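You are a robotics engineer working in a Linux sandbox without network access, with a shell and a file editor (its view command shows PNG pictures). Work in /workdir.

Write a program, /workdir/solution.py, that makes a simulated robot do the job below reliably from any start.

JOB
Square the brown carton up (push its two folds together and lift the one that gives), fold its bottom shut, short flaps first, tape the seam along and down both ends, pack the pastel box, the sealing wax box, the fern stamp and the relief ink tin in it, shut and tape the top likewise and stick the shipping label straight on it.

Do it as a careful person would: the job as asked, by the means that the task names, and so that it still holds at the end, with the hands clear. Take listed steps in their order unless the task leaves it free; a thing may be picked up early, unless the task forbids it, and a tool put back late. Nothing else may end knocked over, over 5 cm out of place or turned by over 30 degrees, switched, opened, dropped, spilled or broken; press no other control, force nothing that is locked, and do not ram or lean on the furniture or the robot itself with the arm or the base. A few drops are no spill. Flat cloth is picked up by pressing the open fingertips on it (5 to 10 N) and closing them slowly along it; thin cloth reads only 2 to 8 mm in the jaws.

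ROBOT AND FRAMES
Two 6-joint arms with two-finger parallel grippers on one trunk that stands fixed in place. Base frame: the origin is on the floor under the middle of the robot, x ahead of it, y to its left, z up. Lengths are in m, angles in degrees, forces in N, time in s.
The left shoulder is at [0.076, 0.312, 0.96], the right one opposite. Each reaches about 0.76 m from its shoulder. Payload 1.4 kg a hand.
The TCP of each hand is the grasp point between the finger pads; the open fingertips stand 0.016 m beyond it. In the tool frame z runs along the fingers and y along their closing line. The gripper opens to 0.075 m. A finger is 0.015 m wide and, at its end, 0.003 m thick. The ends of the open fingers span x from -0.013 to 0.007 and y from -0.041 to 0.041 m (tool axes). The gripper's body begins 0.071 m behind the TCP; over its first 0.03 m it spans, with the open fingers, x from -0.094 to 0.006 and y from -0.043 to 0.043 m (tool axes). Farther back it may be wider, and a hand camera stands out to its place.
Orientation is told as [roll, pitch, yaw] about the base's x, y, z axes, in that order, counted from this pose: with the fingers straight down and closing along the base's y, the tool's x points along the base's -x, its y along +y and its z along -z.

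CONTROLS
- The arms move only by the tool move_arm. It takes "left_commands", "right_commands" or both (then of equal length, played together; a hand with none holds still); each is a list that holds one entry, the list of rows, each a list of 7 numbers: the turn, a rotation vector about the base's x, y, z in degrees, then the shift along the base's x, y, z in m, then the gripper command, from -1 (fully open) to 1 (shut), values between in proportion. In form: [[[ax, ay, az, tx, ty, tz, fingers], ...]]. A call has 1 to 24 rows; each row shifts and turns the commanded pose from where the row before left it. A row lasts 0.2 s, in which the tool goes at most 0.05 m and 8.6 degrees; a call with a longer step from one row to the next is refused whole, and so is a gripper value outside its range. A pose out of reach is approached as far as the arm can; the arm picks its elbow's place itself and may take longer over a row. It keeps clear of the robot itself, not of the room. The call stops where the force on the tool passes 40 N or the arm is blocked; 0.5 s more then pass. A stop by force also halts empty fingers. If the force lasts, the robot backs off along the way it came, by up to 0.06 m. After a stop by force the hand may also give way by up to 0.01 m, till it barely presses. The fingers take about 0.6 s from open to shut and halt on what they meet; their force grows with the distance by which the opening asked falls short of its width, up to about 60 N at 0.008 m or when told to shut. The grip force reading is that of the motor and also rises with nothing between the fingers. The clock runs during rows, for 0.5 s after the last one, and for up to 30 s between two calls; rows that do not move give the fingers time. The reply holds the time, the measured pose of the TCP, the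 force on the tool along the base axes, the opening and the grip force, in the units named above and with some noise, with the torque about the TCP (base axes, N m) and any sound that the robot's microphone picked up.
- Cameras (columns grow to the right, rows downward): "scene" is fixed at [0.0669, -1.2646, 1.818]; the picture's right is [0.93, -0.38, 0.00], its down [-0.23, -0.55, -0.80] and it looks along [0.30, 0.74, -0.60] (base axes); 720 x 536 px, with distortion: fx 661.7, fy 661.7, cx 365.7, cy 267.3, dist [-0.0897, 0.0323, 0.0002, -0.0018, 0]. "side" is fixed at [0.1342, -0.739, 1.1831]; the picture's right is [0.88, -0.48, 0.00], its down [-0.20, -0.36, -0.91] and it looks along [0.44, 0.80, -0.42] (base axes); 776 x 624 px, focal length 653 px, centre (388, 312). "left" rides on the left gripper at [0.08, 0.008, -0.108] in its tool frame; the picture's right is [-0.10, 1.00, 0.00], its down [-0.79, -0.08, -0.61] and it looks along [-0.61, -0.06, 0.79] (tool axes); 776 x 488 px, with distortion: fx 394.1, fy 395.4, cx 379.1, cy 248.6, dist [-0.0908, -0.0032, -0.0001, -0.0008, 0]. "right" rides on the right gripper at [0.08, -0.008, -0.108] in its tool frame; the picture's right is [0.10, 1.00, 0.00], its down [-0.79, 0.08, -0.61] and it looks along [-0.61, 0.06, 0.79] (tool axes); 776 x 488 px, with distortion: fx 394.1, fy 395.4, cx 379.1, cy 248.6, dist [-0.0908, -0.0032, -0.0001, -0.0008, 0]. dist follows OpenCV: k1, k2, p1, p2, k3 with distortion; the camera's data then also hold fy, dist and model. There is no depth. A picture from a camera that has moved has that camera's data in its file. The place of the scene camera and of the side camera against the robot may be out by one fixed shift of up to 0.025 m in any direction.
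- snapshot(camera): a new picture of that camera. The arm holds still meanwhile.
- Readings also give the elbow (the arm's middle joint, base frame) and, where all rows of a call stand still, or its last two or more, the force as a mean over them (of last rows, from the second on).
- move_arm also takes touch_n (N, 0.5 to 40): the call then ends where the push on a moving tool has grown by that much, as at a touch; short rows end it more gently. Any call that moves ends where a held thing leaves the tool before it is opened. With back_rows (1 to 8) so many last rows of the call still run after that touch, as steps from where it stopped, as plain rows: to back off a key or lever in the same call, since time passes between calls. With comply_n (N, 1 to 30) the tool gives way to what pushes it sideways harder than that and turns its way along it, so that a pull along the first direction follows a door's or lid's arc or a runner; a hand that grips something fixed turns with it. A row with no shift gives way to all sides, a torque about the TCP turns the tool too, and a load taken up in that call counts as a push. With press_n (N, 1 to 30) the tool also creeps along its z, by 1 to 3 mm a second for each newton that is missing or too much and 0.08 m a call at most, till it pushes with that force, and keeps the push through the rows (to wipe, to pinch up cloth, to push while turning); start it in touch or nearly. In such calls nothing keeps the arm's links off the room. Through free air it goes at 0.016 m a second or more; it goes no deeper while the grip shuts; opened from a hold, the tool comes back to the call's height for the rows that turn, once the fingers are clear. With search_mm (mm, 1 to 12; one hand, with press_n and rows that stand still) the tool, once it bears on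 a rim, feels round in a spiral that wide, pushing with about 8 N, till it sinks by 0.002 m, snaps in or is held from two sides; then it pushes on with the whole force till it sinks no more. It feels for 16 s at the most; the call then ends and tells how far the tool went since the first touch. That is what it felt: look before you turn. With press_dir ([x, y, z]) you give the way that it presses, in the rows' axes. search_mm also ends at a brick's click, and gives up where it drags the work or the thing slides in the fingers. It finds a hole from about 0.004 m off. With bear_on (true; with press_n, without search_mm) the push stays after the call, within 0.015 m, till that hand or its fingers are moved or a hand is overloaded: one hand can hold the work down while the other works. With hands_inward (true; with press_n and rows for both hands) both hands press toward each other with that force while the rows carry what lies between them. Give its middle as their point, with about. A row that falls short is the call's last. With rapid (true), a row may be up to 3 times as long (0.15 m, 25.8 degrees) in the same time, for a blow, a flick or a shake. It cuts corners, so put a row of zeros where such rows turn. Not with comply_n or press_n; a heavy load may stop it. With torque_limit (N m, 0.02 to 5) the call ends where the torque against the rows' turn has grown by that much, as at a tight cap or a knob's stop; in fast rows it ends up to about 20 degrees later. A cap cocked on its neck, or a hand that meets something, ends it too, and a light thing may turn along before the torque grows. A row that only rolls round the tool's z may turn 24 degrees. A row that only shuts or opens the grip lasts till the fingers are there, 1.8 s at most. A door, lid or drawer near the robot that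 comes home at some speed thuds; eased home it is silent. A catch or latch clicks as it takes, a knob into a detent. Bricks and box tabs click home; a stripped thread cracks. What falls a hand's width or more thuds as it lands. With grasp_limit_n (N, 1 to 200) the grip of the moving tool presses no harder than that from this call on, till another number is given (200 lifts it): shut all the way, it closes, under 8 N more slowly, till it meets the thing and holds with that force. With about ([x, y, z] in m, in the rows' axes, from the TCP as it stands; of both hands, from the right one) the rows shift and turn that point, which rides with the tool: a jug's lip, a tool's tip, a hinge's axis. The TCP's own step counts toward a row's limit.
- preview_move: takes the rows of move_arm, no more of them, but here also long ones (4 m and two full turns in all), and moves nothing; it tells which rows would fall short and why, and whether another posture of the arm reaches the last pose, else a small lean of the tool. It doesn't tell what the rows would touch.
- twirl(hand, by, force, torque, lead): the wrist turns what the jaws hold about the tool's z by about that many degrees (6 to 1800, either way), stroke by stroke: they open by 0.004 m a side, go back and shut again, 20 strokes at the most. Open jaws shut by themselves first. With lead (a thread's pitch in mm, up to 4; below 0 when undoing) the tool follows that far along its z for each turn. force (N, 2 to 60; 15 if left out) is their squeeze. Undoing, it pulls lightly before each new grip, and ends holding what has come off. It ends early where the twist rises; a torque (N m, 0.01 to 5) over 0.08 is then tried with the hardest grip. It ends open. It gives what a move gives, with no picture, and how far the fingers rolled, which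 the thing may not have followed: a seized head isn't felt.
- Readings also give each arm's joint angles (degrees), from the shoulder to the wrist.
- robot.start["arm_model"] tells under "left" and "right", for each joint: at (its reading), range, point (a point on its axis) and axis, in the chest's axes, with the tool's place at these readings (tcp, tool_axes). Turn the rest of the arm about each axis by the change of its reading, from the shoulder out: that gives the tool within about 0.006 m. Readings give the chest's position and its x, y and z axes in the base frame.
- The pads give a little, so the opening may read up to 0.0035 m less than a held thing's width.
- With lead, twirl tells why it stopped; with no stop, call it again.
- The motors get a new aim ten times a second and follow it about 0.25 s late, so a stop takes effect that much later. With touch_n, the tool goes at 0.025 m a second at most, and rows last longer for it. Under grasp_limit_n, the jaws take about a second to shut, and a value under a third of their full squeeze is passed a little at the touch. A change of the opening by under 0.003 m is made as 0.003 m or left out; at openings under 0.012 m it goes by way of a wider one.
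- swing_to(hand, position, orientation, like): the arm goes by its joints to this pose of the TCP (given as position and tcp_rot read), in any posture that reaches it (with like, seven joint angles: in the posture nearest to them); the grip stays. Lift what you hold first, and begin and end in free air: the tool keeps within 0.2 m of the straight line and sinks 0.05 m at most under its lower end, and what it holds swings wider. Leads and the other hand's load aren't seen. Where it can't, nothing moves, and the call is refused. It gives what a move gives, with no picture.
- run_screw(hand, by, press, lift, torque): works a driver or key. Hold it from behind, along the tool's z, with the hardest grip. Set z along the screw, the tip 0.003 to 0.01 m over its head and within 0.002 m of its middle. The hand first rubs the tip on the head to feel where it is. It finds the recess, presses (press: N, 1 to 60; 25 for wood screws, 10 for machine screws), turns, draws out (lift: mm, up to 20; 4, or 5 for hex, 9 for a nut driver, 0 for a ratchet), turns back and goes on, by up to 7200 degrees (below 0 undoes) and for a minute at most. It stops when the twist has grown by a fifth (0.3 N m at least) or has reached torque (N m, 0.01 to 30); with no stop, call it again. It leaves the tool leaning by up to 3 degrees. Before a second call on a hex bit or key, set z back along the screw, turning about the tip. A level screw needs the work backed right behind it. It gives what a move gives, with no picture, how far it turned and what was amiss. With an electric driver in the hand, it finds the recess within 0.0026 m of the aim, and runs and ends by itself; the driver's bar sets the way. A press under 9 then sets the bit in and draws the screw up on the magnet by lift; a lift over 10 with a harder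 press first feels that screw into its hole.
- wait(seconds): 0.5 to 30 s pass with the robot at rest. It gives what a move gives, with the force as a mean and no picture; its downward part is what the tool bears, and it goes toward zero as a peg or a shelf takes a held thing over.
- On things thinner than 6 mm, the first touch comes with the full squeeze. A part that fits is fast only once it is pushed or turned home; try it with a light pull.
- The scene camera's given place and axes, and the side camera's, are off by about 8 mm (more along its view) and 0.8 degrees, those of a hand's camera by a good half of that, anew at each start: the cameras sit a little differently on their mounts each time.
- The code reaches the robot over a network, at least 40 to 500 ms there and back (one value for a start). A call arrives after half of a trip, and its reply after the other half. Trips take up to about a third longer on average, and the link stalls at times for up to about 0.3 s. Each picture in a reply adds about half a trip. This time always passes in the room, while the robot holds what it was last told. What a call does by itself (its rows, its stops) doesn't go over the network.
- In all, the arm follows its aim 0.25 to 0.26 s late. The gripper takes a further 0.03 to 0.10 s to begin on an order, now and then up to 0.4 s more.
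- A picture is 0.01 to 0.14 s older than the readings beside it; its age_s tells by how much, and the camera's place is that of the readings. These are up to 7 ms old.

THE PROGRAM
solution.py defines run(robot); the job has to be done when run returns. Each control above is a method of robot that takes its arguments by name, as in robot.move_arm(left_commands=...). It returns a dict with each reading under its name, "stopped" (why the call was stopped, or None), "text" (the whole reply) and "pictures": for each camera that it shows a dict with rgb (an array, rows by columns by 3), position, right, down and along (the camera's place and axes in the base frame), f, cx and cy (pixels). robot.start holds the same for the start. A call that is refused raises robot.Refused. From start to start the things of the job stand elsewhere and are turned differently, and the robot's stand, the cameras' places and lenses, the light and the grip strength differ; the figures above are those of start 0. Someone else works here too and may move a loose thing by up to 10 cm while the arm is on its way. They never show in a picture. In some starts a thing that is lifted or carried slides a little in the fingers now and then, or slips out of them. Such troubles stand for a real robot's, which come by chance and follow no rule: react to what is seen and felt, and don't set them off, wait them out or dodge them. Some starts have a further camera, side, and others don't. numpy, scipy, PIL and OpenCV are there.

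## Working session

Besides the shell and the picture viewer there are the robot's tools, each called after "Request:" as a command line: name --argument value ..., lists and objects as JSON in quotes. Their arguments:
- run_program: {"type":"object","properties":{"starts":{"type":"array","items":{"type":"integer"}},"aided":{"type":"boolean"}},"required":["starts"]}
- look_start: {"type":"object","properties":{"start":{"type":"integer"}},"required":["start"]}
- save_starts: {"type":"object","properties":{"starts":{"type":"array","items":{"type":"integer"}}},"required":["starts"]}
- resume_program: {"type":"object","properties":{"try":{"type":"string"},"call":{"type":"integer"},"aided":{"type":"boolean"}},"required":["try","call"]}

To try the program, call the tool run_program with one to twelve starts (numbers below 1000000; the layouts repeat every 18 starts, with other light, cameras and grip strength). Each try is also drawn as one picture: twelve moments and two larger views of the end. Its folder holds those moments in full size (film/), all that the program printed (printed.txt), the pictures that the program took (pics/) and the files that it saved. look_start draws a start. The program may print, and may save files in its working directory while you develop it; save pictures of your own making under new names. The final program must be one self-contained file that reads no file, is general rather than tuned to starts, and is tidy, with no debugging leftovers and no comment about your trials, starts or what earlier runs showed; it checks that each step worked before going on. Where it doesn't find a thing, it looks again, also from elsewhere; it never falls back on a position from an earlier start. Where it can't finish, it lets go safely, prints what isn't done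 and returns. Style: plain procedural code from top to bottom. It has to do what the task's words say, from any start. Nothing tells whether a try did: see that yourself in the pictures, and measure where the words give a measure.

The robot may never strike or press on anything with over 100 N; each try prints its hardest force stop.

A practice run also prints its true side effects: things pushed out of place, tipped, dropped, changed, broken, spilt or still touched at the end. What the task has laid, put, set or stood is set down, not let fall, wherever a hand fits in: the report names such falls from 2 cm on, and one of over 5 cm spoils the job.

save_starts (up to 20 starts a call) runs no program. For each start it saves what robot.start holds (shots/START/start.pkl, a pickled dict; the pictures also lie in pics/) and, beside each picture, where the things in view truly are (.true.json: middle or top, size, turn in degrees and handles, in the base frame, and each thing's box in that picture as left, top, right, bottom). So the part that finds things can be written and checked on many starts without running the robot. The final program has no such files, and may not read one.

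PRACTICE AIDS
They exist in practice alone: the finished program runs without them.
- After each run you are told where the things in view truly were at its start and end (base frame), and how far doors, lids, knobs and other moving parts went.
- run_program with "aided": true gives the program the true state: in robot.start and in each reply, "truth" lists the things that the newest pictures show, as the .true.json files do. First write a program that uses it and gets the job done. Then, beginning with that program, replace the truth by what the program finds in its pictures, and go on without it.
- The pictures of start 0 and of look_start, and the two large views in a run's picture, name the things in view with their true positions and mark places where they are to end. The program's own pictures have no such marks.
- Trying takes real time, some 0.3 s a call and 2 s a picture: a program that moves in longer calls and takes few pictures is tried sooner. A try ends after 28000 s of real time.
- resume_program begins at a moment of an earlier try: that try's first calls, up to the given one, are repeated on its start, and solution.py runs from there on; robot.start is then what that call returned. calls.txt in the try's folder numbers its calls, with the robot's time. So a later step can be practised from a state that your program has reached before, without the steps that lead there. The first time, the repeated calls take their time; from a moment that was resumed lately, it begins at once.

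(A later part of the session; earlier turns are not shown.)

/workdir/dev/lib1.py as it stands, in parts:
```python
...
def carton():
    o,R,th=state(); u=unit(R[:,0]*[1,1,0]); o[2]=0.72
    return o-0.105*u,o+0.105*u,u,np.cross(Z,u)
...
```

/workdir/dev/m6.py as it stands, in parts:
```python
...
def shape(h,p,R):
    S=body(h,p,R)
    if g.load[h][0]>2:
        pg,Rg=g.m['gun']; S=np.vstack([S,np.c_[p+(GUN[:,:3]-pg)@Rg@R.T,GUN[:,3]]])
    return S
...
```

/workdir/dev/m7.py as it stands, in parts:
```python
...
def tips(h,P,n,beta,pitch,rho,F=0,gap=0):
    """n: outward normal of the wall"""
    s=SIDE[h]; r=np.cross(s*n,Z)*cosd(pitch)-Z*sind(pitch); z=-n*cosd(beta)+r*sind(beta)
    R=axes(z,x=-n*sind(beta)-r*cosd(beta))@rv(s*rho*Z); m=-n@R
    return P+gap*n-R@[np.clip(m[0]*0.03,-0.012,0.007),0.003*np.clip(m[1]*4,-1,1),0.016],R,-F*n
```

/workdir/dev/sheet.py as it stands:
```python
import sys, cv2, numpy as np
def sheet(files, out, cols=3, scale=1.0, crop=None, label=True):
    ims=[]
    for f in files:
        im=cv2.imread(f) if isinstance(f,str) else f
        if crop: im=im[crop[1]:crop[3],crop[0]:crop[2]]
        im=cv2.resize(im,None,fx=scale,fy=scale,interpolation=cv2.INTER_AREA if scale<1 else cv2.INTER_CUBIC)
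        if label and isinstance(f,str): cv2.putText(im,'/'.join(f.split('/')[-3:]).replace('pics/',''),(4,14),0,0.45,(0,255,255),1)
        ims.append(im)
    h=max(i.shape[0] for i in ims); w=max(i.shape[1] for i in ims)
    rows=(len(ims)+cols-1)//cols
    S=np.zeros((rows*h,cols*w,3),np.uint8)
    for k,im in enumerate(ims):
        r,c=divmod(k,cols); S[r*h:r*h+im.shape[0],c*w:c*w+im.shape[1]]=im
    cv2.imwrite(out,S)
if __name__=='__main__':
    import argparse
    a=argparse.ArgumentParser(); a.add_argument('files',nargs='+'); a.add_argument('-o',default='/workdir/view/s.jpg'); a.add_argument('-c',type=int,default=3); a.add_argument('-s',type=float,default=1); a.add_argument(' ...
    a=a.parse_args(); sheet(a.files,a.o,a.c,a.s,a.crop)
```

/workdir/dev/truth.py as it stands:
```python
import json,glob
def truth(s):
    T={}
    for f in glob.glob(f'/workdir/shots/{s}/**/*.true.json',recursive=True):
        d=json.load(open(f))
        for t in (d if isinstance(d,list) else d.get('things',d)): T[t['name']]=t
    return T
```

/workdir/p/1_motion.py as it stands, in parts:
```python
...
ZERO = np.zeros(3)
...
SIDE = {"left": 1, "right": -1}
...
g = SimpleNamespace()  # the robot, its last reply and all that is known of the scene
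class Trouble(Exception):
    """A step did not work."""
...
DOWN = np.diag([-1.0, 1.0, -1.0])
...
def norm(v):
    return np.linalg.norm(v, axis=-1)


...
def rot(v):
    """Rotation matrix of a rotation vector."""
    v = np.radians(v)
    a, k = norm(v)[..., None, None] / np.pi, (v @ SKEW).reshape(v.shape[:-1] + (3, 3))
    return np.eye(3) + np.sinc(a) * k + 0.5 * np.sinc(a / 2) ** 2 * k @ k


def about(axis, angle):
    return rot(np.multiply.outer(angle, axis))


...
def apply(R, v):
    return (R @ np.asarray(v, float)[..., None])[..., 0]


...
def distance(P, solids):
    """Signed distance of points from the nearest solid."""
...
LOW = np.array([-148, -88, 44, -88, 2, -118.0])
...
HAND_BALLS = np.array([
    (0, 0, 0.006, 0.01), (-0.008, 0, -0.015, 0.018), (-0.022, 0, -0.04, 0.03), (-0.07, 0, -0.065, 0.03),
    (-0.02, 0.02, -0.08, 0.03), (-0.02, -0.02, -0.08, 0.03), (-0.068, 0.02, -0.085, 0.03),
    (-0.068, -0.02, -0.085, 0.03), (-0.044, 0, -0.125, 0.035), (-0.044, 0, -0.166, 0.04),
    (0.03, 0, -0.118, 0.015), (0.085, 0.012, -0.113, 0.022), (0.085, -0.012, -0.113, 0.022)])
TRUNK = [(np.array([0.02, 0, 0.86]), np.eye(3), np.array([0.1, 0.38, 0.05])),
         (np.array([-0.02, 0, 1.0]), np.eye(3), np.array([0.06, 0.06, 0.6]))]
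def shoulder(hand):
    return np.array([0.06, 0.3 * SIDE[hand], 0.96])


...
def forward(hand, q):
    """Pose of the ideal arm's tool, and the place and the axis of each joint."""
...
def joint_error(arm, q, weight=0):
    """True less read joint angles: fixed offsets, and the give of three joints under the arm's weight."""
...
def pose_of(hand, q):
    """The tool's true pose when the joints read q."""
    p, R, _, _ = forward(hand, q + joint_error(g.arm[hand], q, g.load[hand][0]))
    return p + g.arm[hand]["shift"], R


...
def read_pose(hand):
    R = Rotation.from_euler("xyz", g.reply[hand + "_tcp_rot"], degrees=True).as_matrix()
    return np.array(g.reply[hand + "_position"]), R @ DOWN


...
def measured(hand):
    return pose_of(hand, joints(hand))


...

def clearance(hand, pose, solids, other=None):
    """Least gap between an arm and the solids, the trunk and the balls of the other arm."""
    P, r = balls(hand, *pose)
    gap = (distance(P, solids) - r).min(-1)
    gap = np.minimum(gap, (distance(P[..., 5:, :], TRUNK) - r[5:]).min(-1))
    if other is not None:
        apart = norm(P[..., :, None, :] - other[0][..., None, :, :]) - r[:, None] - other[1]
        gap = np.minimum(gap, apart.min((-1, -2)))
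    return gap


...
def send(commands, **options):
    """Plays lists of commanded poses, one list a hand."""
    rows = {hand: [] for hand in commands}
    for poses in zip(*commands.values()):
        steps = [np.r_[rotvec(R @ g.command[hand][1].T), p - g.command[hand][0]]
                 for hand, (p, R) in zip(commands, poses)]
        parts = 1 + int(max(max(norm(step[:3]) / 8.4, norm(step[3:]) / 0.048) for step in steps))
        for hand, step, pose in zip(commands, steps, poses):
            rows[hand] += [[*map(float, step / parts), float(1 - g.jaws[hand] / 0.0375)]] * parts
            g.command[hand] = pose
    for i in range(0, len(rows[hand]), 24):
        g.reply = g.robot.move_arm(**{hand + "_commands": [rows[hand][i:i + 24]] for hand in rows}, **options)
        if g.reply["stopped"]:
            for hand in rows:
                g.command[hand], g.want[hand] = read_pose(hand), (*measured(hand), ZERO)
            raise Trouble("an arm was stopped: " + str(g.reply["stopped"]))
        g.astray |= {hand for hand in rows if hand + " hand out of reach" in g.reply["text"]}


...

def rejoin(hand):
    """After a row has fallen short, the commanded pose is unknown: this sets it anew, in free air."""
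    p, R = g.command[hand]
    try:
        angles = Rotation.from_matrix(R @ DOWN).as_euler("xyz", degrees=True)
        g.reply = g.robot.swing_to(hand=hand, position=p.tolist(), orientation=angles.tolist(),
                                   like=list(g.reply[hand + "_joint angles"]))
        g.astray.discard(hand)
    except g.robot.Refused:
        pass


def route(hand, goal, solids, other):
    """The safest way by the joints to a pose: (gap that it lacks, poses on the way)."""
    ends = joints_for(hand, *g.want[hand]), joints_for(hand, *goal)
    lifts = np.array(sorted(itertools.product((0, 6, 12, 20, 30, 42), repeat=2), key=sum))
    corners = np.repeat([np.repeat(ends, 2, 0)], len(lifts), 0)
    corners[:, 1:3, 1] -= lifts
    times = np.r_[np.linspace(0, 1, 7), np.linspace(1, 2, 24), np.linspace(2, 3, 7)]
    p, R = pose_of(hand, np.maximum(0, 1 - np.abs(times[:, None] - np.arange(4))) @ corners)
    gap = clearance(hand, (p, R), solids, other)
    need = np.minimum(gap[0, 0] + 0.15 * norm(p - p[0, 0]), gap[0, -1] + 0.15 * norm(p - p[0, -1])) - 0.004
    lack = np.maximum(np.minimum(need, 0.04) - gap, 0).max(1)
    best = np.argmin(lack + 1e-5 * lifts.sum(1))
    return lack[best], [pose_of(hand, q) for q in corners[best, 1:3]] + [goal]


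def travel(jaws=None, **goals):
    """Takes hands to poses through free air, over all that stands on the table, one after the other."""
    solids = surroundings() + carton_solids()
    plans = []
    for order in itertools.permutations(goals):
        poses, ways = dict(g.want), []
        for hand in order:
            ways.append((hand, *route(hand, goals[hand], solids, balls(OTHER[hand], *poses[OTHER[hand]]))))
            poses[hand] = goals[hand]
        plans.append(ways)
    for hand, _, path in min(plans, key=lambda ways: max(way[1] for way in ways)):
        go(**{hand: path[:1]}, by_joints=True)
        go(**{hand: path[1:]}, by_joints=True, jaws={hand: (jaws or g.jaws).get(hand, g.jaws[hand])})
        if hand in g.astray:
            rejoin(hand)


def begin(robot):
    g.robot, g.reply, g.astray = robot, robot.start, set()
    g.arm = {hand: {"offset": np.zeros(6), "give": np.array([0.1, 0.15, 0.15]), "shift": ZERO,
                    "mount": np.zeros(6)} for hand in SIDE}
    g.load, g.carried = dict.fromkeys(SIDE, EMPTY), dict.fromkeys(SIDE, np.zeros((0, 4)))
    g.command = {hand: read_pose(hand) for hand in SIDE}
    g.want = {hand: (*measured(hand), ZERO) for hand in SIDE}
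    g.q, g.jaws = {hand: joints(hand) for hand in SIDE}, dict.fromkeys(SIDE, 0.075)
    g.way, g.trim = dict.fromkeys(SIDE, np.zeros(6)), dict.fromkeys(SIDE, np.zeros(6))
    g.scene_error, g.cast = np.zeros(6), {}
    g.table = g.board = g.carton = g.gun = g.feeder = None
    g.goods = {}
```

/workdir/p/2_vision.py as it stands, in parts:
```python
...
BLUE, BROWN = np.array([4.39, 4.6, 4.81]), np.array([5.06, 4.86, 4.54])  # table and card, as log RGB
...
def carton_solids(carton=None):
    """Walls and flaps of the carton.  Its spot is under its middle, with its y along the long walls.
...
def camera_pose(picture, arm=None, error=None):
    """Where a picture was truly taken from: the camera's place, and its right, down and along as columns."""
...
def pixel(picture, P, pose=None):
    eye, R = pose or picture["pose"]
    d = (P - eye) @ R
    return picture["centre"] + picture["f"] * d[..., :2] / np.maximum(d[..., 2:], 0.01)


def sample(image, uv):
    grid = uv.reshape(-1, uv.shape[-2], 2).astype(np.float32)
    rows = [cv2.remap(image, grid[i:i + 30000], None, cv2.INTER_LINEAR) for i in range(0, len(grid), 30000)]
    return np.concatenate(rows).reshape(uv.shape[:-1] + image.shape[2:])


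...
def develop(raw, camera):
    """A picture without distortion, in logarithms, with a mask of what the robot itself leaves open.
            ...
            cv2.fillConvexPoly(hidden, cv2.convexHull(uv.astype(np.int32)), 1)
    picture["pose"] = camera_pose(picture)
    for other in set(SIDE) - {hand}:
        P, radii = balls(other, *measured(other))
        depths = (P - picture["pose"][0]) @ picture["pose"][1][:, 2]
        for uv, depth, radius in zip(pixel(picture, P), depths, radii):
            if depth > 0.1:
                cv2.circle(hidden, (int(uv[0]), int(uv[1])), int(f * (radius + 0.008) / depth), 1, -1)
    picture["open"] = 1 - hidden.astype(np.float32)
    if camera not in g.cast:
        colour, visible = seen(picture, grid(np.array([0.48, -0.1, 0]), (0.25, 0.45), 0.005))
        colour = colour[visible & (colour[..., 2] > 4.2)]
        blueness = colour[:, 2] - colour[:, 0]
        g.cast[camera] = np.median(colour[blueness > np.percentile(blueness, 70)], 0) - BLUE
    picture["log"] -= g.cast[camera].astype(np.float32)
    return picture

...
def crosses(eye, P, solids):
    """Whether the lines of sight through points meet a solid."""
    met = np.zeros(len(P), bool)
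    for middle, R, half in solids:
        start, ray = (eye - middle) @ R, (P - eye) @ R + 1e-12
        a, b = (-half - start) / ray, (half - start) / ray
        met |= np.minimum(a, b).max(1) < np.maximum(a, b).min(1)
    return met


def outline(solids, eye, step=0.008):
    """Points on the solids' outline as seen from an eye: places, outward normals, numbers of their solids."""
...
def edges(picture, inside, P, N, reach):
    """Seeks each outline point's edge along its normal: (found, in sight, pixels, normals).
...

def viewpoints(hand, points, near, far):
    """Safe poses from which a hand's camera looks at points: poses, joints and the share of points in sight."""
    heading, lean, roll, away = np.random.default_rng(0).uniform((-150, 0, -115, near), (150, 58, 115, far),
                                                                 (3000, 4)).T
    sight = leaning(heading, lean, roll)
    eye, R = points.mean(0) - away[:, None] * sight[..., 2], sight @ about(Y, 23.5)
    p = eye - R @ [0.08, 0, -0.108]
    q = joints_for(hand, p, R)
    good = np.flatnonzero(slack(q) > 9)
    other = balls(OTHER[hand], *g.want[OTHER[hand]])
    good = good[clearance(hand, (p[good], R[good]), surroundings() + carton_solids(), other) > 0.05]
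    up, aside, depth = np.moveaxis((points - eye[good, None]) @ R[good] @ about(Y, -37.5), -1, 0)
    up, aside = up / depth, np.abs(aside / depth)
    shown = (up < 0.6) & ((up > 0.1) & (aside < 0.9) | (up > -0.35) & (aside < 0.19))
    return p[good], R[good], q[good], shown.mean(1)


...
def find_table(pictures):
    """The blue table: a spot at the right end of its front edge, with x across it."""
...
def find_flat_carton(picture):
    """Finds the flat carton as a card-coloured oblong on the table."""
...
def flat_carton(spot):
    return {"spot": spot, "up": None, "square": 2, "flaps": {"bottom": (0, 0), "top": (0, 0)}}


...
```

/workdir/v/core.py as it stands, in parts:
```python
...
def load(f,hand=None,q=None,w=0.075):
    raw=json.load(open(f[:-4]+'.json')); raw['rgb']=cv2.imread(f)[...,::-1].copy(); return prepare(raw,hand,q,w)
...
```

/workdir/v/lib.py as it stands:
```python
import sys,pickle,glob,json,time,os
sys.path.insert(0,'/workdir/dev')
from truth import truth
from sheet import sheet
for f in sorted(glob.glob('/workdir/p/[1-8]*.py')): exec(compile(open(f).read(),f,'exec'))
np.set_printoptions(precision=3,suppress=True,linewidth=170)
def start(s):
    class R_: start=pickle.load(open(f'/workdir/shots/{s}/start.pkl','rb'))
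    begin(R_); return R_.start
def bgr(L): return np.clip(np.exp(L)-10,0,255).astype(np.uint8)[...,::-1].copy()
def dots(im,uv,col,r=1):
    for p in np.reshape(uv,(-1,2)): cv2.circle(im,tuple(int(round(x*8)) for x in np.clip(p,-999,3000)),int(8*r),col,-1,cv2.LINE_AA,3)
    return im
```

View /workdir/runs/066_start18/film.png

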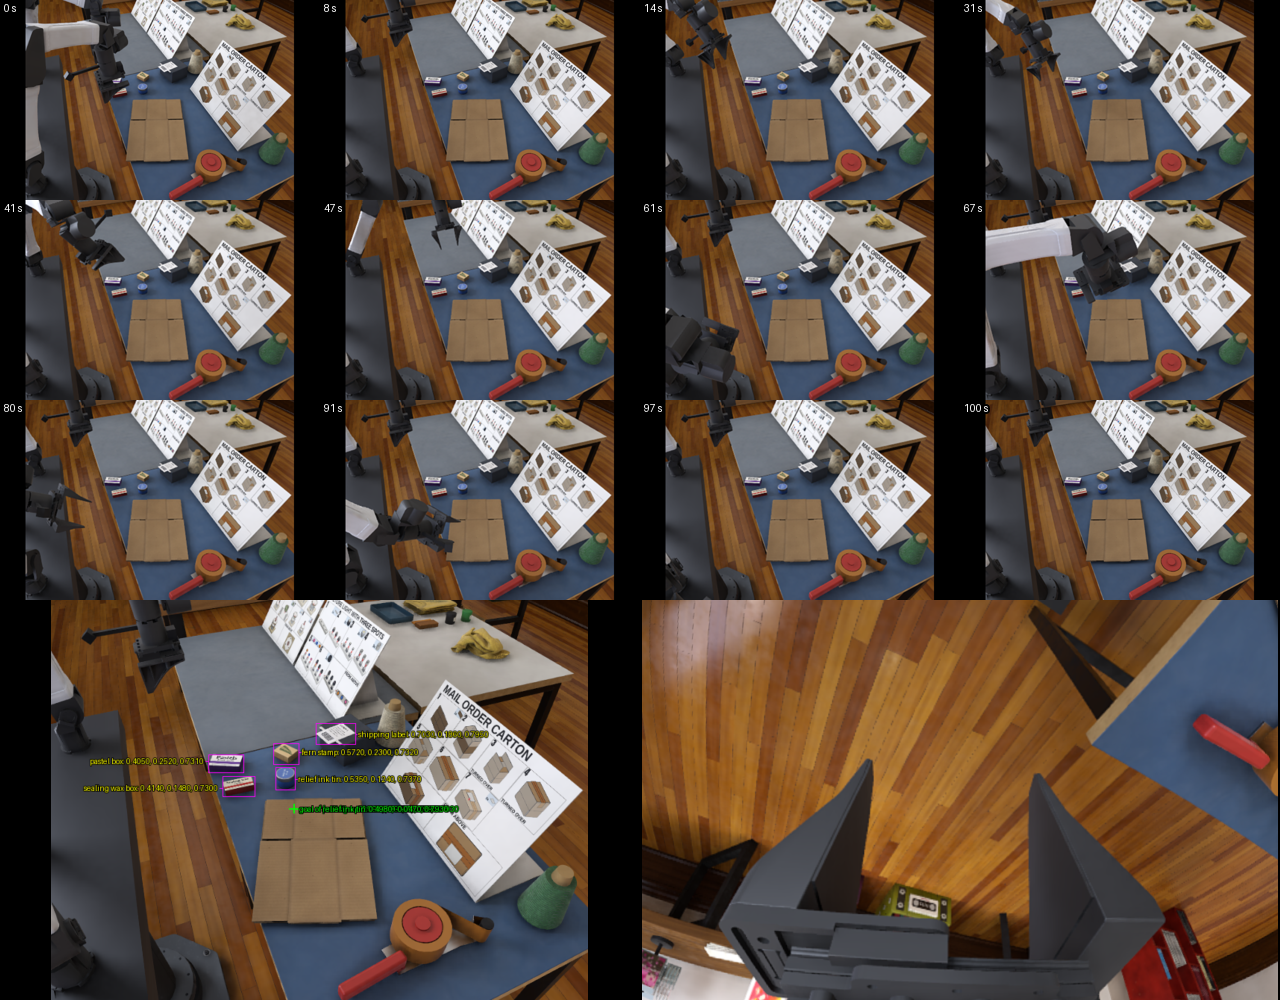

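```bash
cd /workdir; cat > /tmp/a.py <<'E'
exec(open('/workdir/v/lib.py').read())
start(0)
def selfgap(hand,q):
    p,R,places,_=forward(hand,q); P=p+HAND_BALLS[:,:3]@R.T; r=HAND_BALLS[:,3]
    seg=np.linspace(0,1,12)[:,None]; U=places[1]+seg*(places[2]-places[1]); B=shoulder(hand)-seg*0.1*Z
    a=norm(P[:,None]-U)-r[:,None]; b=norm(P[:,None]-B)-r[:,None]
    return a.min().round(3),np.unravel_index(a.argmin(),a.shape),b.min().round(3),(distance(P,TRUNK)-r).min().round(3)
for run in ('066_start18','066_start26','066_start27','066_start31'):
  for f in sorted(glob.glob(f'/workdir/runs/{run}/shot*.pkl')):
    cam,raw,rep,st,seen_=pickle.load(open(f,'rb'))
    if cam=='scene': continue
    q=np.delete(rep[cam+'_joint angles'],2); s=selfgap(cam,q)
    if s[0]<0.12: print(run,f[-7:-4],cam,q,*s, 'want',st['q'][cam].round())
print(selfgap('left',np.delete([-38.6, 4.4, 0.0, 98.0, 77.4, 90.1, -38.3],2)))
E
python3 /tmp/a.py; grep -n "move_arm" runs/066_start27/calls.txt | head -3 | cut -c1-200
```

```text
066_start18 001 left [ 38.  -23.  126.4  42.4  85.9  -2.4] 0.109 (np.int64(12), np.int64(1)) 0.128 0.101 want [ 38. -22. 126.  42.  86.  -3.]
066_start18 009 right [-49.7 -18.2 141.8  70.1  30.8   8.3] 0.04 (np.int64(12), np.int64(4)) 0.095 0.084 want [-50. -18. 143.  74.  32.   5.]
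066_start18 010 right [-34.3 -24.8 141.3  70.4  42.5  11. ] 0.039 (np.int64(12), np.int64(4)) 0.09 0.083 want [ 15. -45. 140.  52.  81.  11.]
066_start18 013 right [ 65.1 -44.5 147.1  47.9 135.3 -65.4] 0.115 (np.int64(4), np.int64(0)) 0.13 0.083 want [ 65. -44. 147.  48. 135. -65.]
066_start26 001 left [ 42.2 -27.1 129.   44.   88.5   2.1] 0.094 (np.int64(11), np.int64(1)) 0.111 0.095 want [ 43. -27. 129.  44.  89.   2.]
066_start26 012 right [ 35.5 -26.1 118.6  64.3  99.2   6.8] 0.086 (np.int64(12), np.int64(3)) 0.122 0.144 want [ 35. -26. 119.  65.  99.   6.]
066_start26 013 right [ 75.5 -43.9 145.7  59.3 140.  -50.9] 0.098 (np.int64(4), np.int64(0)) 0.111 0.078 want [ 76. -43. 146.  60. 140. -50.]
066_start26 016 right [ 23.4 -59.2 162.7  25.5  82.9 107.9] 0.082 (np.int64(9), np.int64(0)) 0.097 0.075 want [ 24. -59. 163.  25.  83. 108.]
066_start27 009 right [-30.4 -24.8 134.2  61.2  78.3  -2.9] 0.038 (np.int64(12), np.int64(2)) 0.064 0.083 want [-12. -32. 145.  55.  73.  -4.]
066_start27 010 right [-15.3 -51.2 134.4  68.9  90.1 -45.5] 0.091 (np.int64(11), np.int64(2)) 0.107 0.087 want [ 27. -47. 139.  72. 100. -24.]
066_start27 012 right [ -16.6  -46.1  131.5   76.6   80.5 -103.4] 0.104 (np.int64(6), np.int64(1)) 0.118 0.105 want [ -16.  -46.  131.   77.   80. -103.]
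066_start31 009 right [ 11.7 -52.6 135.5  69.1  82.1   8.7] 0.025 (np.int64(12), np.int64(3)) 0.058 0.074 want [ 14. -62. 142.  68.  80.  10.]
066_start31 010 right [ 64.2 -38.3 124.8  75.7 111.5  56. ] 0.104 (np.int64(12), np.int64(2)) 0.123 0.084 want [ 65. -39. 126.  75. 112.  56.]
(np.float64(0.147), (np.int64(12), np.int64(6)), np.float64(0.221), np.float64(0.168))
1:1 1.4 s move_arm
2:2 3.5 s move_arm
3:3 4.4 s move_arm
```

```bash
cd /workdir; python3 - <<'E'
s=open('p/1_motion.py').read()
s=s.replace('''    gap = np.minimum(gap, (distance(P[..., 5:, :], TRUNK) - r[5:]).min(-1))
    if other is not None:
        apart = norm(P[..., :, None, :] - other[0][..., None, :, :]) - r[:, None] - other[1]
        gap = np.minimum(gap, apart.min((-1, -2)))
    return gap
''','''    gap = np.minimum(gap, (distance(P[..., 5:, :], TRUNK) - r[5:]).min(-1))
    gap = np.minimum(gap, apart((P[..., :5, :], r[:5]), (P[..., 11:, :], r[11:])))
    return gap if other is None else np.minimum(gap, apart((P, r), other))
''')
s=s.replace('''def clearance(hand''','''def apart(a, b):
    return (norm(a[0][..., :, None, :] - b[0][..., None, :, :]) - a[1][:, None] - b[1]).min((-1, -2))


def clearance(hand''')
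s=s.replace("between an arm and the solids, the trunk and the balls of the other arm","between an arm and the solids, the trunk, itself and the balls of the other arm")
a=s.index('def rejoin'); b=s.index('def route')
s=s[:a]+'''def rejoin(hand):
    """After a row has fallen short, the commanded pose is unknown: this sets it to where the hand is."""
    g.command[hand] = p, R = read_pose(hand)
    g.want[hand] = (*measured(hand), ZERO)
    angles = Rotation.from_matrix(R @ DOWN).as_euler("xyz", degrees=True)
    g.reply = g.robot.swing_to(hand=hand, position=p.tolist(), orientation=angles.tolist(),
                               like=list(g.reply[hand + "_joint angles"]))


'''+s[b:]
s=s.replace('''        g.astray |= {hand for hand in rows if hand + " hand out of reach" in g.reply["text"]}
''','''        astray = [hand for hand in rows if hand + " hand out of reach" in g.reply["text"]]
        if astray:
            for hand in astray:
                rejoin(hand)
            raise Trouble("an arm fell short of its way")
''')
s=s.replace('''        if hand in g.astray:
            rejoin(hand)
''','')
s=s.replace("g.robot, g.reply, g.astray = robot, robot.start, set()","g.robot, g.reply = robot, robot.start")
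s=s.replace('''    corners[:, 1:3, 1] -= lifts
''','''    corners[:, 1:3, 1] = np.maximum(corners[:, 1:3, 1] - lifts, LOW[1] + 5)
''')
open('p/1_motion.py','w').write(s)
s=open('p/2_vision.py').read()
s=s.replace('''def viewpoints(''','''def agreement(picture, inside, P, N, width=0.006):
    """How well outlines part what looks like a thing from what does not."""
    soft = cv2.GaussianBlur(inside, (0, 0), 2)
    inner, outer = pixel(picture, P - width * N), pixel(picture, P + width * N)
    free = sample(picture["open"], inner) * sample(picture["open"], outer)
    return ((sample(soft, inner) - sample(soft, outer)) * free).sum(-1)


def fit(pictures, insides, solids, model, count, reaches):
    """Fits the outline of the solids that model(x) gives to the pictures, beginning with the given solids.

    x has count numbers, each in units of its usual spread.  Returns x and, for each picture, how many
    points of the outline were in sight and how many of them lie on an edge.
    """
    x = np.zeros(count)
    for reach in reaches:
        matches = []
        for picture, inside in zip(pictures, insides):
            P, N, numbers = outline(solids, picture["pose"][0])
            found, in_sight, uv, n = edges(picture, inside, P, N, reach)
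            middles, frames, _ = map(np.array, zip(*solids))
            local = apply(np.swapaxes(frames[numbers], 1, 2), P - middles[numbers])
            matches.append((numbers[found], local[found], uv[found], n[found], (found | in_sight).sum()))

        def misses(x):
            middles, frames, _ = map(np.array, zip(*model(x)))
            return [((pixel(picture, middles[k] + apply(frames[k], local)) - uv) * n).sum(1)
                    for picture, (k, local, uv, n, _) in zip(pictures, matches)]

        x = least_squares(lambda x: np.concatenate([*misses(x), x]), x, loss="cauchy", f_scale=reach / 4,
                          max_nfev=12, ftol=1e-3).x
        on_edge, solids = [(np.abs(miss) < 2).sum() for miss in misses(x)], model(x)
    return x, np.array([match[-1] for match in matches]), np.array(on_edge)


def viewpoints(''')
s+='''

def calibrate(pictures):
    """Finds the errors of both arms and of all cameras from pictures of the flat carton."""
    spot, arms = g.carton["spot"], dict(g.arm)
    insides = [like(picture["log"], BROWN) for picture in pictures]
    turns = rot(np.array(list(itertools.product(np.arange(-9, 9.1, 0.7), np.arange(-9, 9.1, 0.7), (-6, -3, 0, 3, 6)))))
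    for picture, inside in zip(pictures, insides):
        eye, R = picture["pose"]
        P, N, _ = outline(carton_solids(), eye, 0.012)
        trials = R @ turns @ R.T
        best = agreement(picture, inside, eye + (P - eye) @ trials, N @ trials, 0.008).argmax()
        picture["pose"] = eye, trials[best] @ R

    def model(x):
        for hand, (offset, shift, give, mount) in zip(SIDE, (np.split(part, (6, 9, 12)) for part in np.split(x[:36], 2))):
            arm = {"offset": offset * [1, 1, 1, 3, 3, 3], "give": arms[hand]["give"] + 0.04 * give,
                   "mount": mount * np.repeat([0.003, 0.4], 3)}
            rest = np.array([0, 20, 90, 70, 90, 0.0])
            drift = forward(hand, rest + joint_error(arm, rest))[0] - forward(hand, rest)[0]
            g.arm[hand] = {**arm, "shift": 0.005 * shift - drift}
        g.scene_error = x[36:42] * np.repeat([0.012, 0.6], 3)
        g.carton = flat_carton(spot + x[42:] * [0.04, 0.04, 4])
        for picture in pictures:
            picture["pose"] = camera_pose(picture)
        return carton_solids()

    _, in_sight, on_edge = fit(pictures, insides, carton_solids(), model, 45, (14, 9, 5, 3))
    for hand in SIDE:
        g.want[hand] = (*pose_of(hand, g.q[hand]), ZERO)
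    return in_sight, on_edge
'''
open('p/2_vision.py','w').write(s)
E
cat >> v/lib.py <<'E'
def load(f,keep=True):
    """develop a recorded shot; keep=True keeps the present calibration/cast"""
    cam,raw,rep,st,tr=pickle.load(open(f,'rb')); raw=dict(raw); raw['rgb']=cv2.imdecode(raw['rgb'],1)
    if keep: st={k:v for k,v in st.items() if k in('way','load','carried','q','want')}
    g.__dict__.update(st); g.reply=rep; pic=develop(raw,cam); pic['truth']=tr; return pic
def shots(run): return sorted(glob.glob(f'/workdir/runs/{run}/shot*.pkl'))
def overlay(pic,solids,col=(0,255,0),im=None):
    im=bgr(pic['log']) if im is None else im; return dots(im,pixel(pic,outline(solids,pic['pose'][0])[0]),col)
def tile(ims,name,cols=3,w=520):
    ims=[cv2.resize(i,(w,int(w*0.66)),interpolation=cv2.INTER_AREA) for i in ims]
    while len(ims)%cols: ims.append(ims[0]*0)
    cv2.imwrite(f'/workdir/view/{name}.jpg',np.vstack([np.hstack(ims[i:i+cols]) for i in range(0,len(ims),cols)]),[1,85])
E
cat > v/t2.py <<'E'
exec(open('/workdir/v/lib.py').read())
for run in sys.argv[1:]:
    start(0); F=shots(run); pics=[load(f) for f in F]
    g.table=find_table(pics[:1]); g.carton=flat_carton(find_flat_carton(pics[0])); t0=time.time()
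    a,b=calibrate(pics); print(run,round(time.time()-t0),'s'); print(a); print(b)
    for h in SIDE: A=g.arm[h]; print(h,A['offset'].round(1),(A['shift']*1000).round(),A['give'].round(2),(A['mount'][:3]*1000).round(1),A['mount'][3:].round(1))
    t=pics[-1]['truth']['brown carton']; u=about(Z,t['yaw'])[:,0] if 'yaw' in t else None
    print('scene',g.scene_error,'carton',g.carton['spot'],{k:t[k] for k in t if k in('centre','yaw','middle')})
    pickle.dump((g.arm,g.scene_error,g.carton,g.cast),open(f'/tmp/cal_{run}.pkl','wb'))
    tile([overlay(p,carton_solids()) for p in pics[:12]],'cal',4,400)
E
python3 v/t2.py 066_start18 066_start26 066_start27
```

```text
066_start18 19 s
[138 163 121 110 133 160 127 118 146 120 135 116 122 124 162 134  97 138]
[137 155 114 110 130 156 125 116 145 116 134 116 121  99 160 133  97 137]
left [-0.4  0.1 -0.1  2.2 -1.3 -1. ] [ 8.  1. -4.] [0.04 0.17 0.13] [-5.8  5.6  3.4] [-0.1  0.3 -0.1]
right [-0.7  0.5  0.5 -2.7  0.8 -2.5] [-7.  8.  3.] [0.09 0.01 0.15] [ 4.1 -0.8 -3.9] [-0.1 -0.3 -0. ]
scene [-0.004 -0.03   0.007 -0.134 -0.313 -0.045] carton [  0.516  -0.13  -21.44 ] {'centre': [0.54, -0.063, 0.722], 'yaw': -111.0}
066_start26 21 s
[149 137 148 120 120 145 132  88 160 127 161 114 132 116  94 126 147 149]
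[149 137 141 120  79 141 131  85 160 127 161 113 131 103  89 118 147 149]
left [0.1 0.3 1.2 2.5 1.8 1.3] [16. -4.  1.] [ 0.04  0.16 -0.31] [ 2.4  1.4 -9.3] [ 0.1 -0.6 -0.1]
right [ 0.3  0.1  0.9  2.1 -0.6  2.4] [13. -4.  2.] [ 0.02 -0.46  0.79] [7.1 1.1 4.7] [-0.1 -0.3 -0. ]
scene [ 0.012 -0.013 -0.008 -0.895  0.483 -0.761] carton [ 0.496 -0.149 26.802] {'centre': [0.467, -0.087, 0.722], 'yaw': -63.0}
066_start27 18 s
[ 79 128 145 126 133 101 130 137 138  90 107  94  95 105  99 129  90  78]
[ 73 122 133 116 129  97 126 124  98  66  45  93  85  97  84 125  73  72]
left [-0.9  0.5  0.1  0.9 -1.4 -0.7] [ 3. -3. -5.] [0.12 0.15 0.43] [-4.2  4.   1.4] [-0.3 -0.4 -0. ]
right [ 0.1 -0.3  0.6 -0.4  1.1 -0.9] [ 5.  9. -5.] [0.1  0.12 0.15] [-4.7 -3.1 -5.2] [-0.2 -0.5  0.1]
scene [-0.011 -0.019 -0.003  0.222 -1.122 -0.568] carton [ 0.316 -0.24  13.281] {'centre': [0.3, -0.177, 0.722], 'yaw': -76.0}
```

View /workdir/view/cal.jpg

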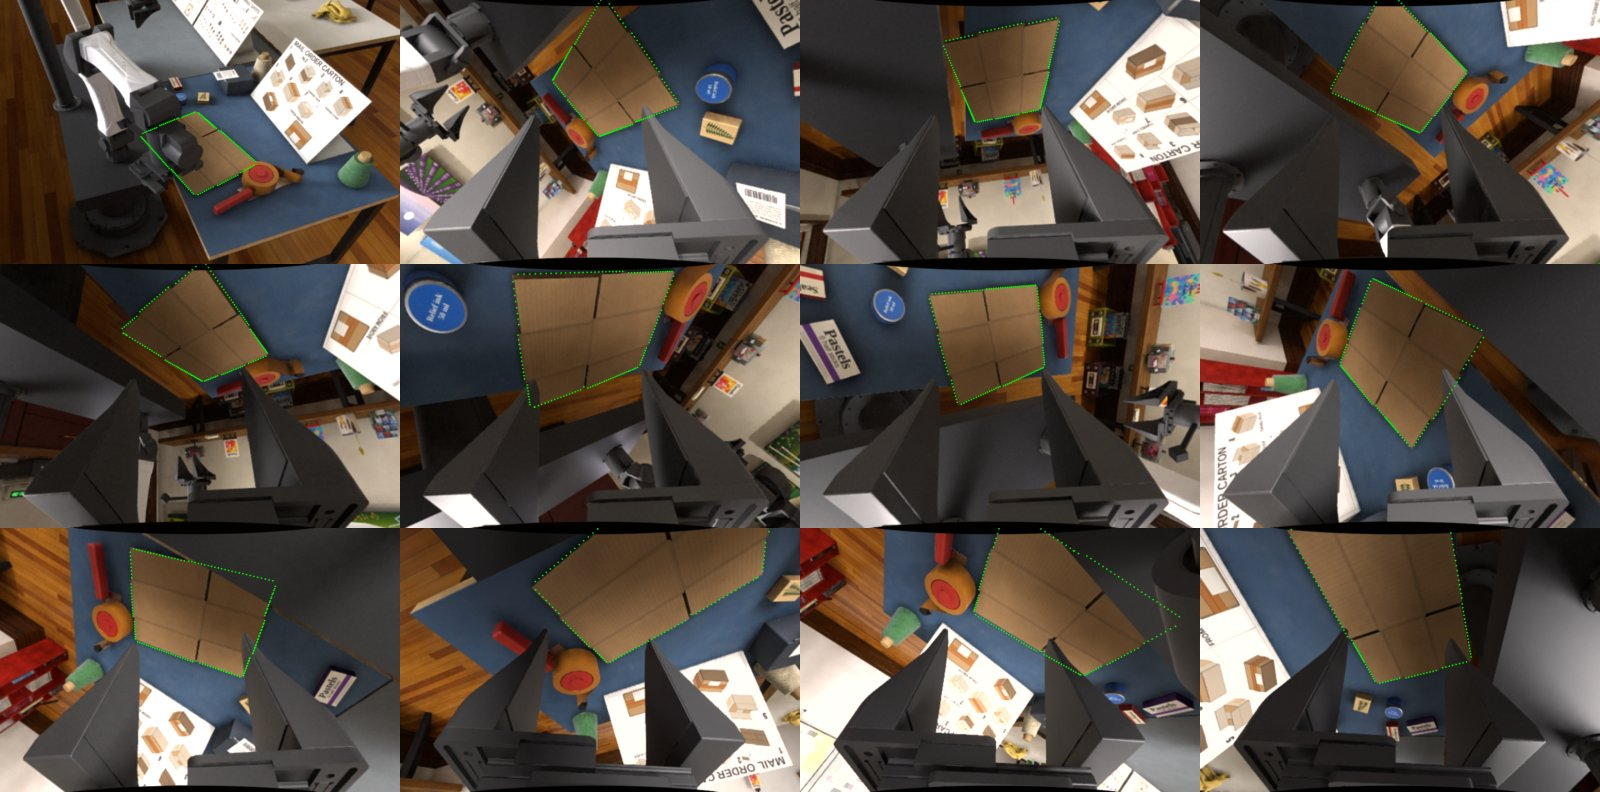

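```bash
cd /workdir; python3 - <<'E'
s=open('p/2_vision.py').read()
s=s.replace('''        x = least_squares(lambda x: np.concatenate([*misses(x), x]), x, loss="cauchy", f_scale=reach / 4,
                          max_nfev=12, ftol=1e-3).x
''','''        def cost(x):
            miss = np.concatenate(misses(x)) * 4 / reach
            return np.r_[0.4 * np.sign(miss) * np.sqrt(np.log1p(miss ** 2)), x]

        x = least_squares(cost, x, max_nfev=12, ftol=1e-3).x
''')
open('p/2_vision.py','w').write(s)
E
cat >> v/t2.py <<'E'
    ims=[]
    for h in SIDE:
        P=[p for p in pics if p['hand']==h]; A=g.arm[h]
        G=np.median([np.hypot(cv2.Sobel(p['log'].mean(2),-1,1,0),cv2.Sobel(p['log'].mean(2),-1,0,1)) for p in P],0)
        im=cv2.cvtColor(np.clip(G*400,0,255).astype(np.uint8),cv2.COLOR_GRAY2BGR); p=P[0]; w=p['width']/2
        pose=(p['told'][0]+A['mount'][:3],rot(A['mount'][3:])@p['told'][1])
        for s in (-1,1):
            L=np.array([(0.007,s*w,z) for z in np.arange(0.016,-0.05,-0.008)]+[(0.007,s*(w+0.003),0.016)])
            c=pixel(p,np.array([[0.007,s*w,0.016]]),p['told'])[0].astype(int); o=c-[45,25]
            crop=cv2.resize(im[o[1]:o[1]+110,o[0]:o[0]+90],None,fx=4,fy=4,interpolation=cv2.INTER_LINEAR)
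            dots(crop,(pixel(p,L,pose)-o+0.5)*4,(0,255,0),2); dots(crop,(pixel(p,L,p['told'])-o+0.5)*4,(0,0,255),2); ims.append(crop)
    ALL=globals().get('ALL',[])+[np.hstack(ims)]
cv2.imwrite('/workdir/view/tips.jpg',np.vstack(ALL))
E
python3 v/t2.py 066_start18 066_start26 066_start27
```

```text
066_start18 19 s
[138 163 121 109 133 160 127 118 146 119 135 116 122 124 162 134  98 138]
[137 156 115 109 130 156 125 116 145 115 134 116 121  87 160 133  83 137]
left [-0.5 -0.1  0.   2.4 -1.3 -1.2] [ 9.  2. -6.] [0.06 0.16 0.15] [-4.8  5.   0.6] [-0.1  0.3 -0.2]
right [-0.6  0.5  0.4 -2.8  0.8 -2.5] [-8. 11.  3.] [0.08 0.11 0.15] [ 3.3 -1.  -3.5] [-0.2 -0.3 -0. ]
scene [-0.004 -0.026  0.008 -0.167 -0.27  -0.049] carton [  0.515  -0.127 -21.44 ] {'centre': [0.54, -0.063, 0.722], 'yaw': -111.0}
066_start26 18 s
[149 137 148 120 120 145 132  88 161 128 161 113 133 116  94 126 148 149]
[149 137 140 120 106 141 131  84 161 128 158 111 120 114  89 113 148 149]
left [-0.   0.6  0.8  2.3  1.9  1.3] [11. -3.  4.] [0.04 0.17 0.14] [ 1.4  1.2 -4.5] [ 0.1 -0.6 -0.1]
right [ 0.   0.  -0.3  3.5 -0.5  2.1] [14. -1. -5.] [0.07 0.14 0.15] [5.2 0.8 1.5] [-0. -0.  0.]
scene [ 0.013 -0.014 -0.009 -0.817  0.431 -0.646] carton [ 0.496 -0.15  26.891] {'centre': [0.467, -0.087, 0.722], 'yaw': -63.0}
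066_start27 18 s
[ 80 128 145 126 133 100 130 138 138  88 107  94  94 104  99 129  90  79]
[ 75 122 133 117 128  96 126 126 103  64  45  93  89  95  84 124  75  74]
left [-0.7  0.7  0.3  0.8 -1.5 -0.9] [ 3. -2. -4.] [0.1  0.15 0.17] [-4.1  3.7  1.7] [-0.3 -0.4 -0.1]
right [ 0.  -0.2  0.2 -0.1  1.1 -0.8] [ 2.  8. -5.] [0.1  0.15 0.15] [-4.8 -1.8 -3.3] [-0.1 -0.5  0.1]
scene [ 0.    -0.015  0.002  0.057 -0.339 -0.674] carton [ 0.314 -0.241 13.097] {'centre': [0.3, -0.177, 0.722], 'yaw': -76.0}
```

View /workdir/view/tips.jpg

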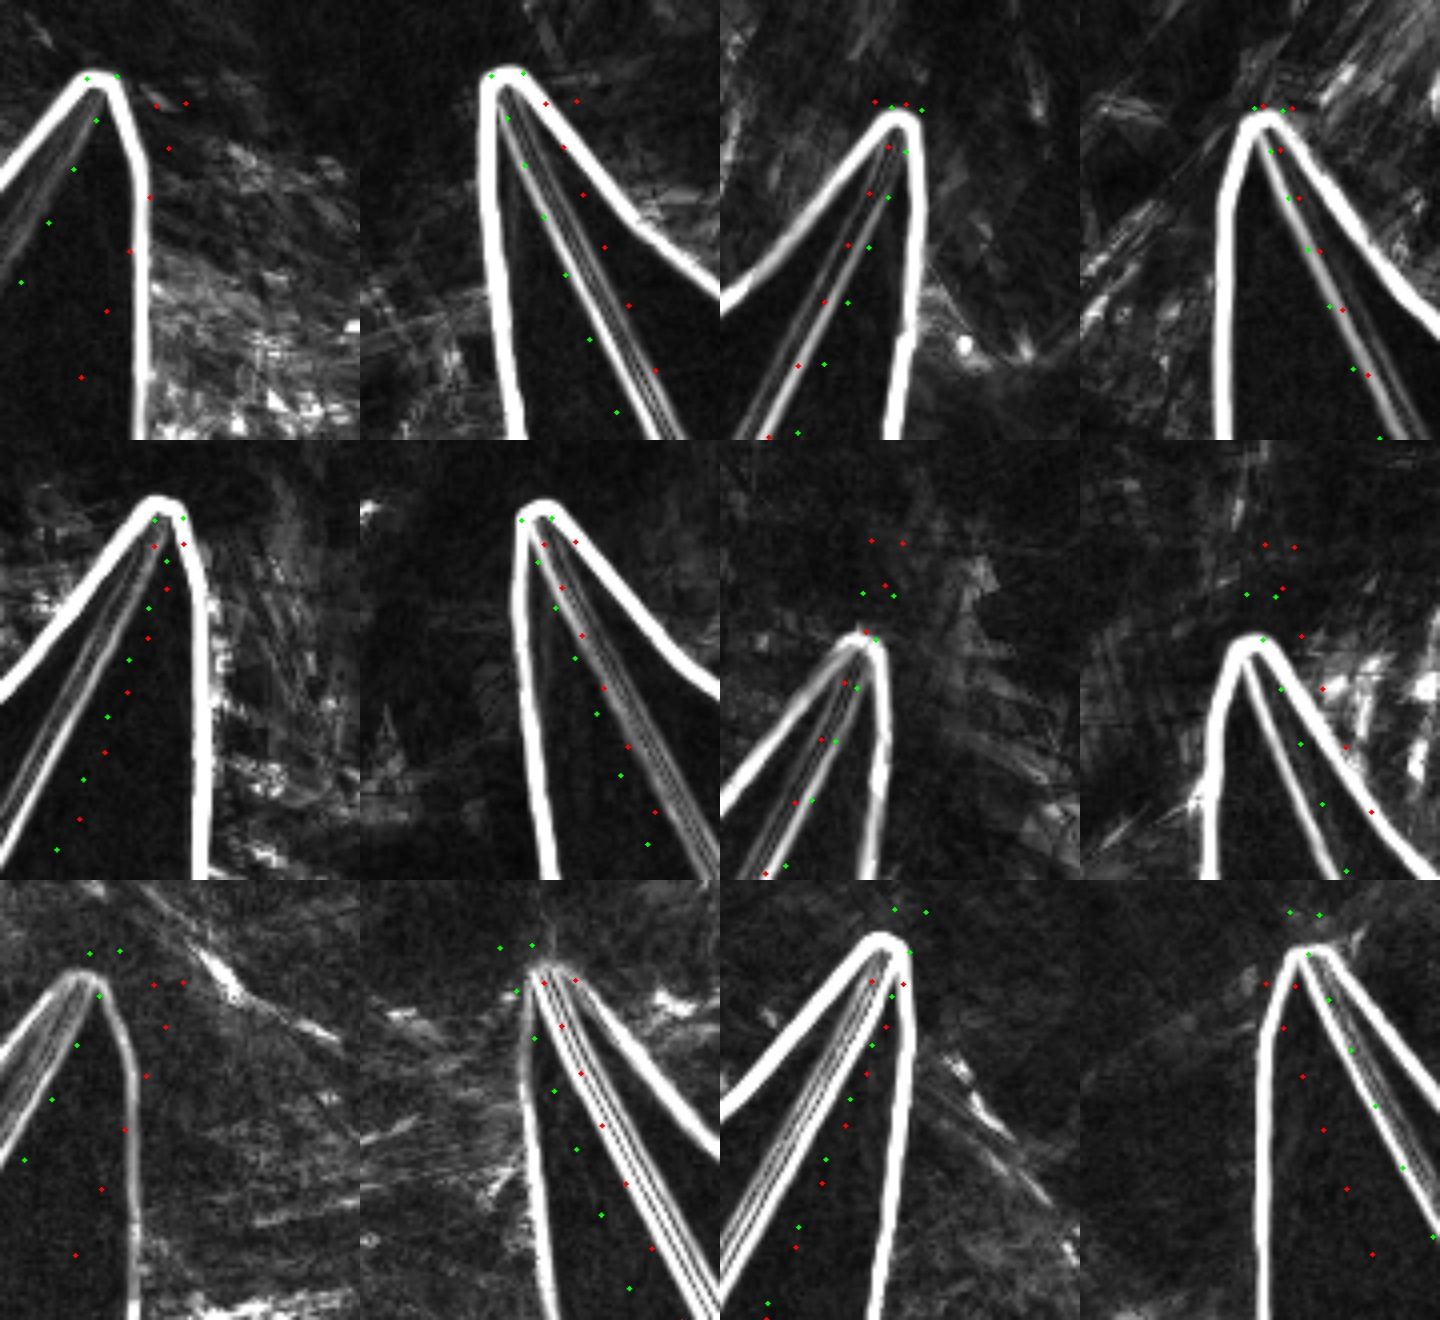

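```bash
cd /workdir; python3 - <<'E'
s=open('p/2_vision.py').read()
s=s.replace('''def calibrate(pictures):''','''def find_mount(pictures):
    """How a hand's camera sits, from the fingertips in its pictures: mean error and a factor of its spread."""
    picture, spread = pictures[0], np.repeat([0.003, 0.4], 3)
    tips = np.array([(0.005, side * (picture["width"] / 2 + 0.001), 0.016) for side in (1, -1)])
    slopes = [norm(np.hypot(*np.gradient(p["log"], axis=(0, 1)))) for p in pictures]
    steady, found = np.percentile(slopes, 35, 0), []
    for u, v in pixel(picture, tips, picture["told"]).astype(int):
        window = steady[v - 35:v + 70, u - 45:u + 45]
        _, labels, stats, _ = cv2.connectedComponentsWithStats((window > 0.4 * np.percentile(window, 98)).astype(np.uint8))
        rows, columns = np.nonzero(labels == 1 + stats[1:, cv2.CC_STAT_AREA].argmax())
        found.append((u - 45 + columns[rows <= rows.min() + 2].mean(), v - 35 + rows.min() + 1))

    def cost(x):
        pose = picture["told"][0] + (x * spread)[:3], rot((x * spread)[3:]) @ picture["told"][1]
        return np.r_[(pixel(picture, tips, pose) - found).ravel() / 1.5, x]

    best = least_squares(cost, np.zeros(6))
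    if best.cost > 12:
        return np.zeros(6), np.diag(spread)
    return best.x * spread, spread[:, None] * np.linalg.cholesky(np.linalg.inv(best.jac.T @ best.jac))


def calibrate(pictures):''')
s=s.replace('''    spot, arms = g.carton["spot"], dict(g.arm)
''','''    spot, arms = g.carton["spot"], dict(g.arm)
    mounts = {hand: find_mount([picture for picture in pictures if picture["hand"] == hand]) for hand in SIDE}
''')
s=s.replace('''mount * np.repeat([0.003, 0.4], 3)}''','''mounts[hand][0] + mounts[hand][1] @ mount}''')
s=s.replace('''    picture["open"] = 1 - hidden''','''    rows, columns = np.indices(hidden.shape)[:, ::8, ::8]
    rays = np.c_[(np.c_[columns.ravel(), rows.ravel()] - picture["centre"]) / f, np.ones(rows.size)]
    trunk = crosses(picture["pose"][0], picture["pose"][0] + rays @ picture["pose"][1].T, TRUNK).reshape(rows.shape)
    hidden |= cv2.resize(trunk.astype(np.uint8), hidden.shape[::-1])
    picture["open"] = 1 - hidden''')
s=s.replace("met |= np.minimum(a, b).max(1) < np.maximum(a, b).min(1)","met |= np.maximum(np.minimum(a, b).max(1), 0) < np.maximum(a, b).min(1)")
open('p/2_vision.py','w').write(s)
t=open('v/t2.py').read()
t=t.replace("a,b=calibrate(pics)","print([(find_mount([p for p in pics if p['hand']==h])[0][:3]*1000).round(1) for h in SIDE]); a,b=calibrate(pics)")
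t=t.replace("tile([overlay(p,carton_solids()) for p in pics[:12]],'cal',4,400)","tile([overlay(p,carton_solids(),im=(bgr(p['log'])*(0.5+0.5*p['open'][...,None])).astype(np.uint8)) for p in pics[:1]+pics[7:15]],'cal',3,420)")
t=t.replace("np.vstack(ALL))","cv2.resize(np.vstack(ALL),None,fx=0.5,fy=0.5))")
open('v/t2.py','w').write(t)
E
python3 v/t2.py 066_start18 066_start26 066_start27
```

```text
[array([-6.6,  4.8,  2.7]), array([-0.3,  0.2, -0.5])]
066_start18 16 s
[138 163 121 110 133 159 127 118 146 119 134 115 122 124 163 132  98 138]
[137 155 114 110 130 155 126 116 145 115 133 115 121  96 161 131  82 137]
left [-0.4 -0.3  0.2  2.3 -1.3 -1. ] [10.  3. -6.] [0.06 0.16 0.15] [-7.   5.3  0.8] [-0.1  0.5 -0.2]
right [-0.6  0.7  0.1 -2.7  0.8 -2.7] [-9. 11.  4.] [0.06 0.11 0.15] [ 1.6 -0.3 -2.7] [-0.1 -0.1  0.1]
scene [-0.003 -0.026  0.008 -0.176 -0.282 -0.003] carton [  0.516  -0.127 -21.385] {'centre': [0.54, -0.063, 0.722], 'yaw': -111.0}
[array([-4.9,  0.7, -1.6]), array([4.2, 1.8, 6.5])]
066_start26 18 s
[149 137 148 120 120 145 132  88 158 128 161 114 133 116  94 126 147 149]
[149 137 144 120 115 141 131  74 139 124 143 112 127 114  89 125 147 149]
left [-0.1  0.3  0.5  2.7  1.9  1.1] [11. -3.  1.] [0.05 0.16 0.15] [-2.9  0.8 -4.6] [ 0.  -0.2 -0.1]
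right [ 0.1  0.2 -0.4  3.3 -0.5  2.2] [12. -3. -2.] [0.03 0.14 0.15] [6.4 2.2 5.6] [ 0.1 -0.2 -0. ]
scene [ 0.013 -0.014 -0.01  -0.805  0.434 -0.731] carton [ 0.497 -0.149 26.795] {'centre': [0.467, -0.087, 0.722], 'yaw': -63.0}
[array([0., 0., 0.]), array([-8.3, -0.4,  4.4])]
066_start27 17 s
[ 80 128 145 126 133 101 130 138 138  89  86  95  93 103  99 135  89  79]
[ 75 122 133 117 128  97 126 127 103  72  45  91  87  78  88 126  79  74]
left [-0.8  0.7  0.3  0.8 -1.5 -0.8] [ 3. -3. -4.] [0.1  0.15 0.17] [-4.1  3.7  1.7] [-0.3 -0.4 -0.1]
right [-0.2  0.  -0.6  0.5  1.2 -1. ] [ 1. 10. -1.] [0.1  0.15 0.15] [-7.6 -0.6  3.3] [ 0.1 -0.3  0. ]
scene [ 0.001 -0.015  0.002  0.022 -0.397 -0.617] carton [ 0.315 -0.241 13.204] {'centre': [0.3, -0.177, 0.722], 'yaw': -76.0}
```

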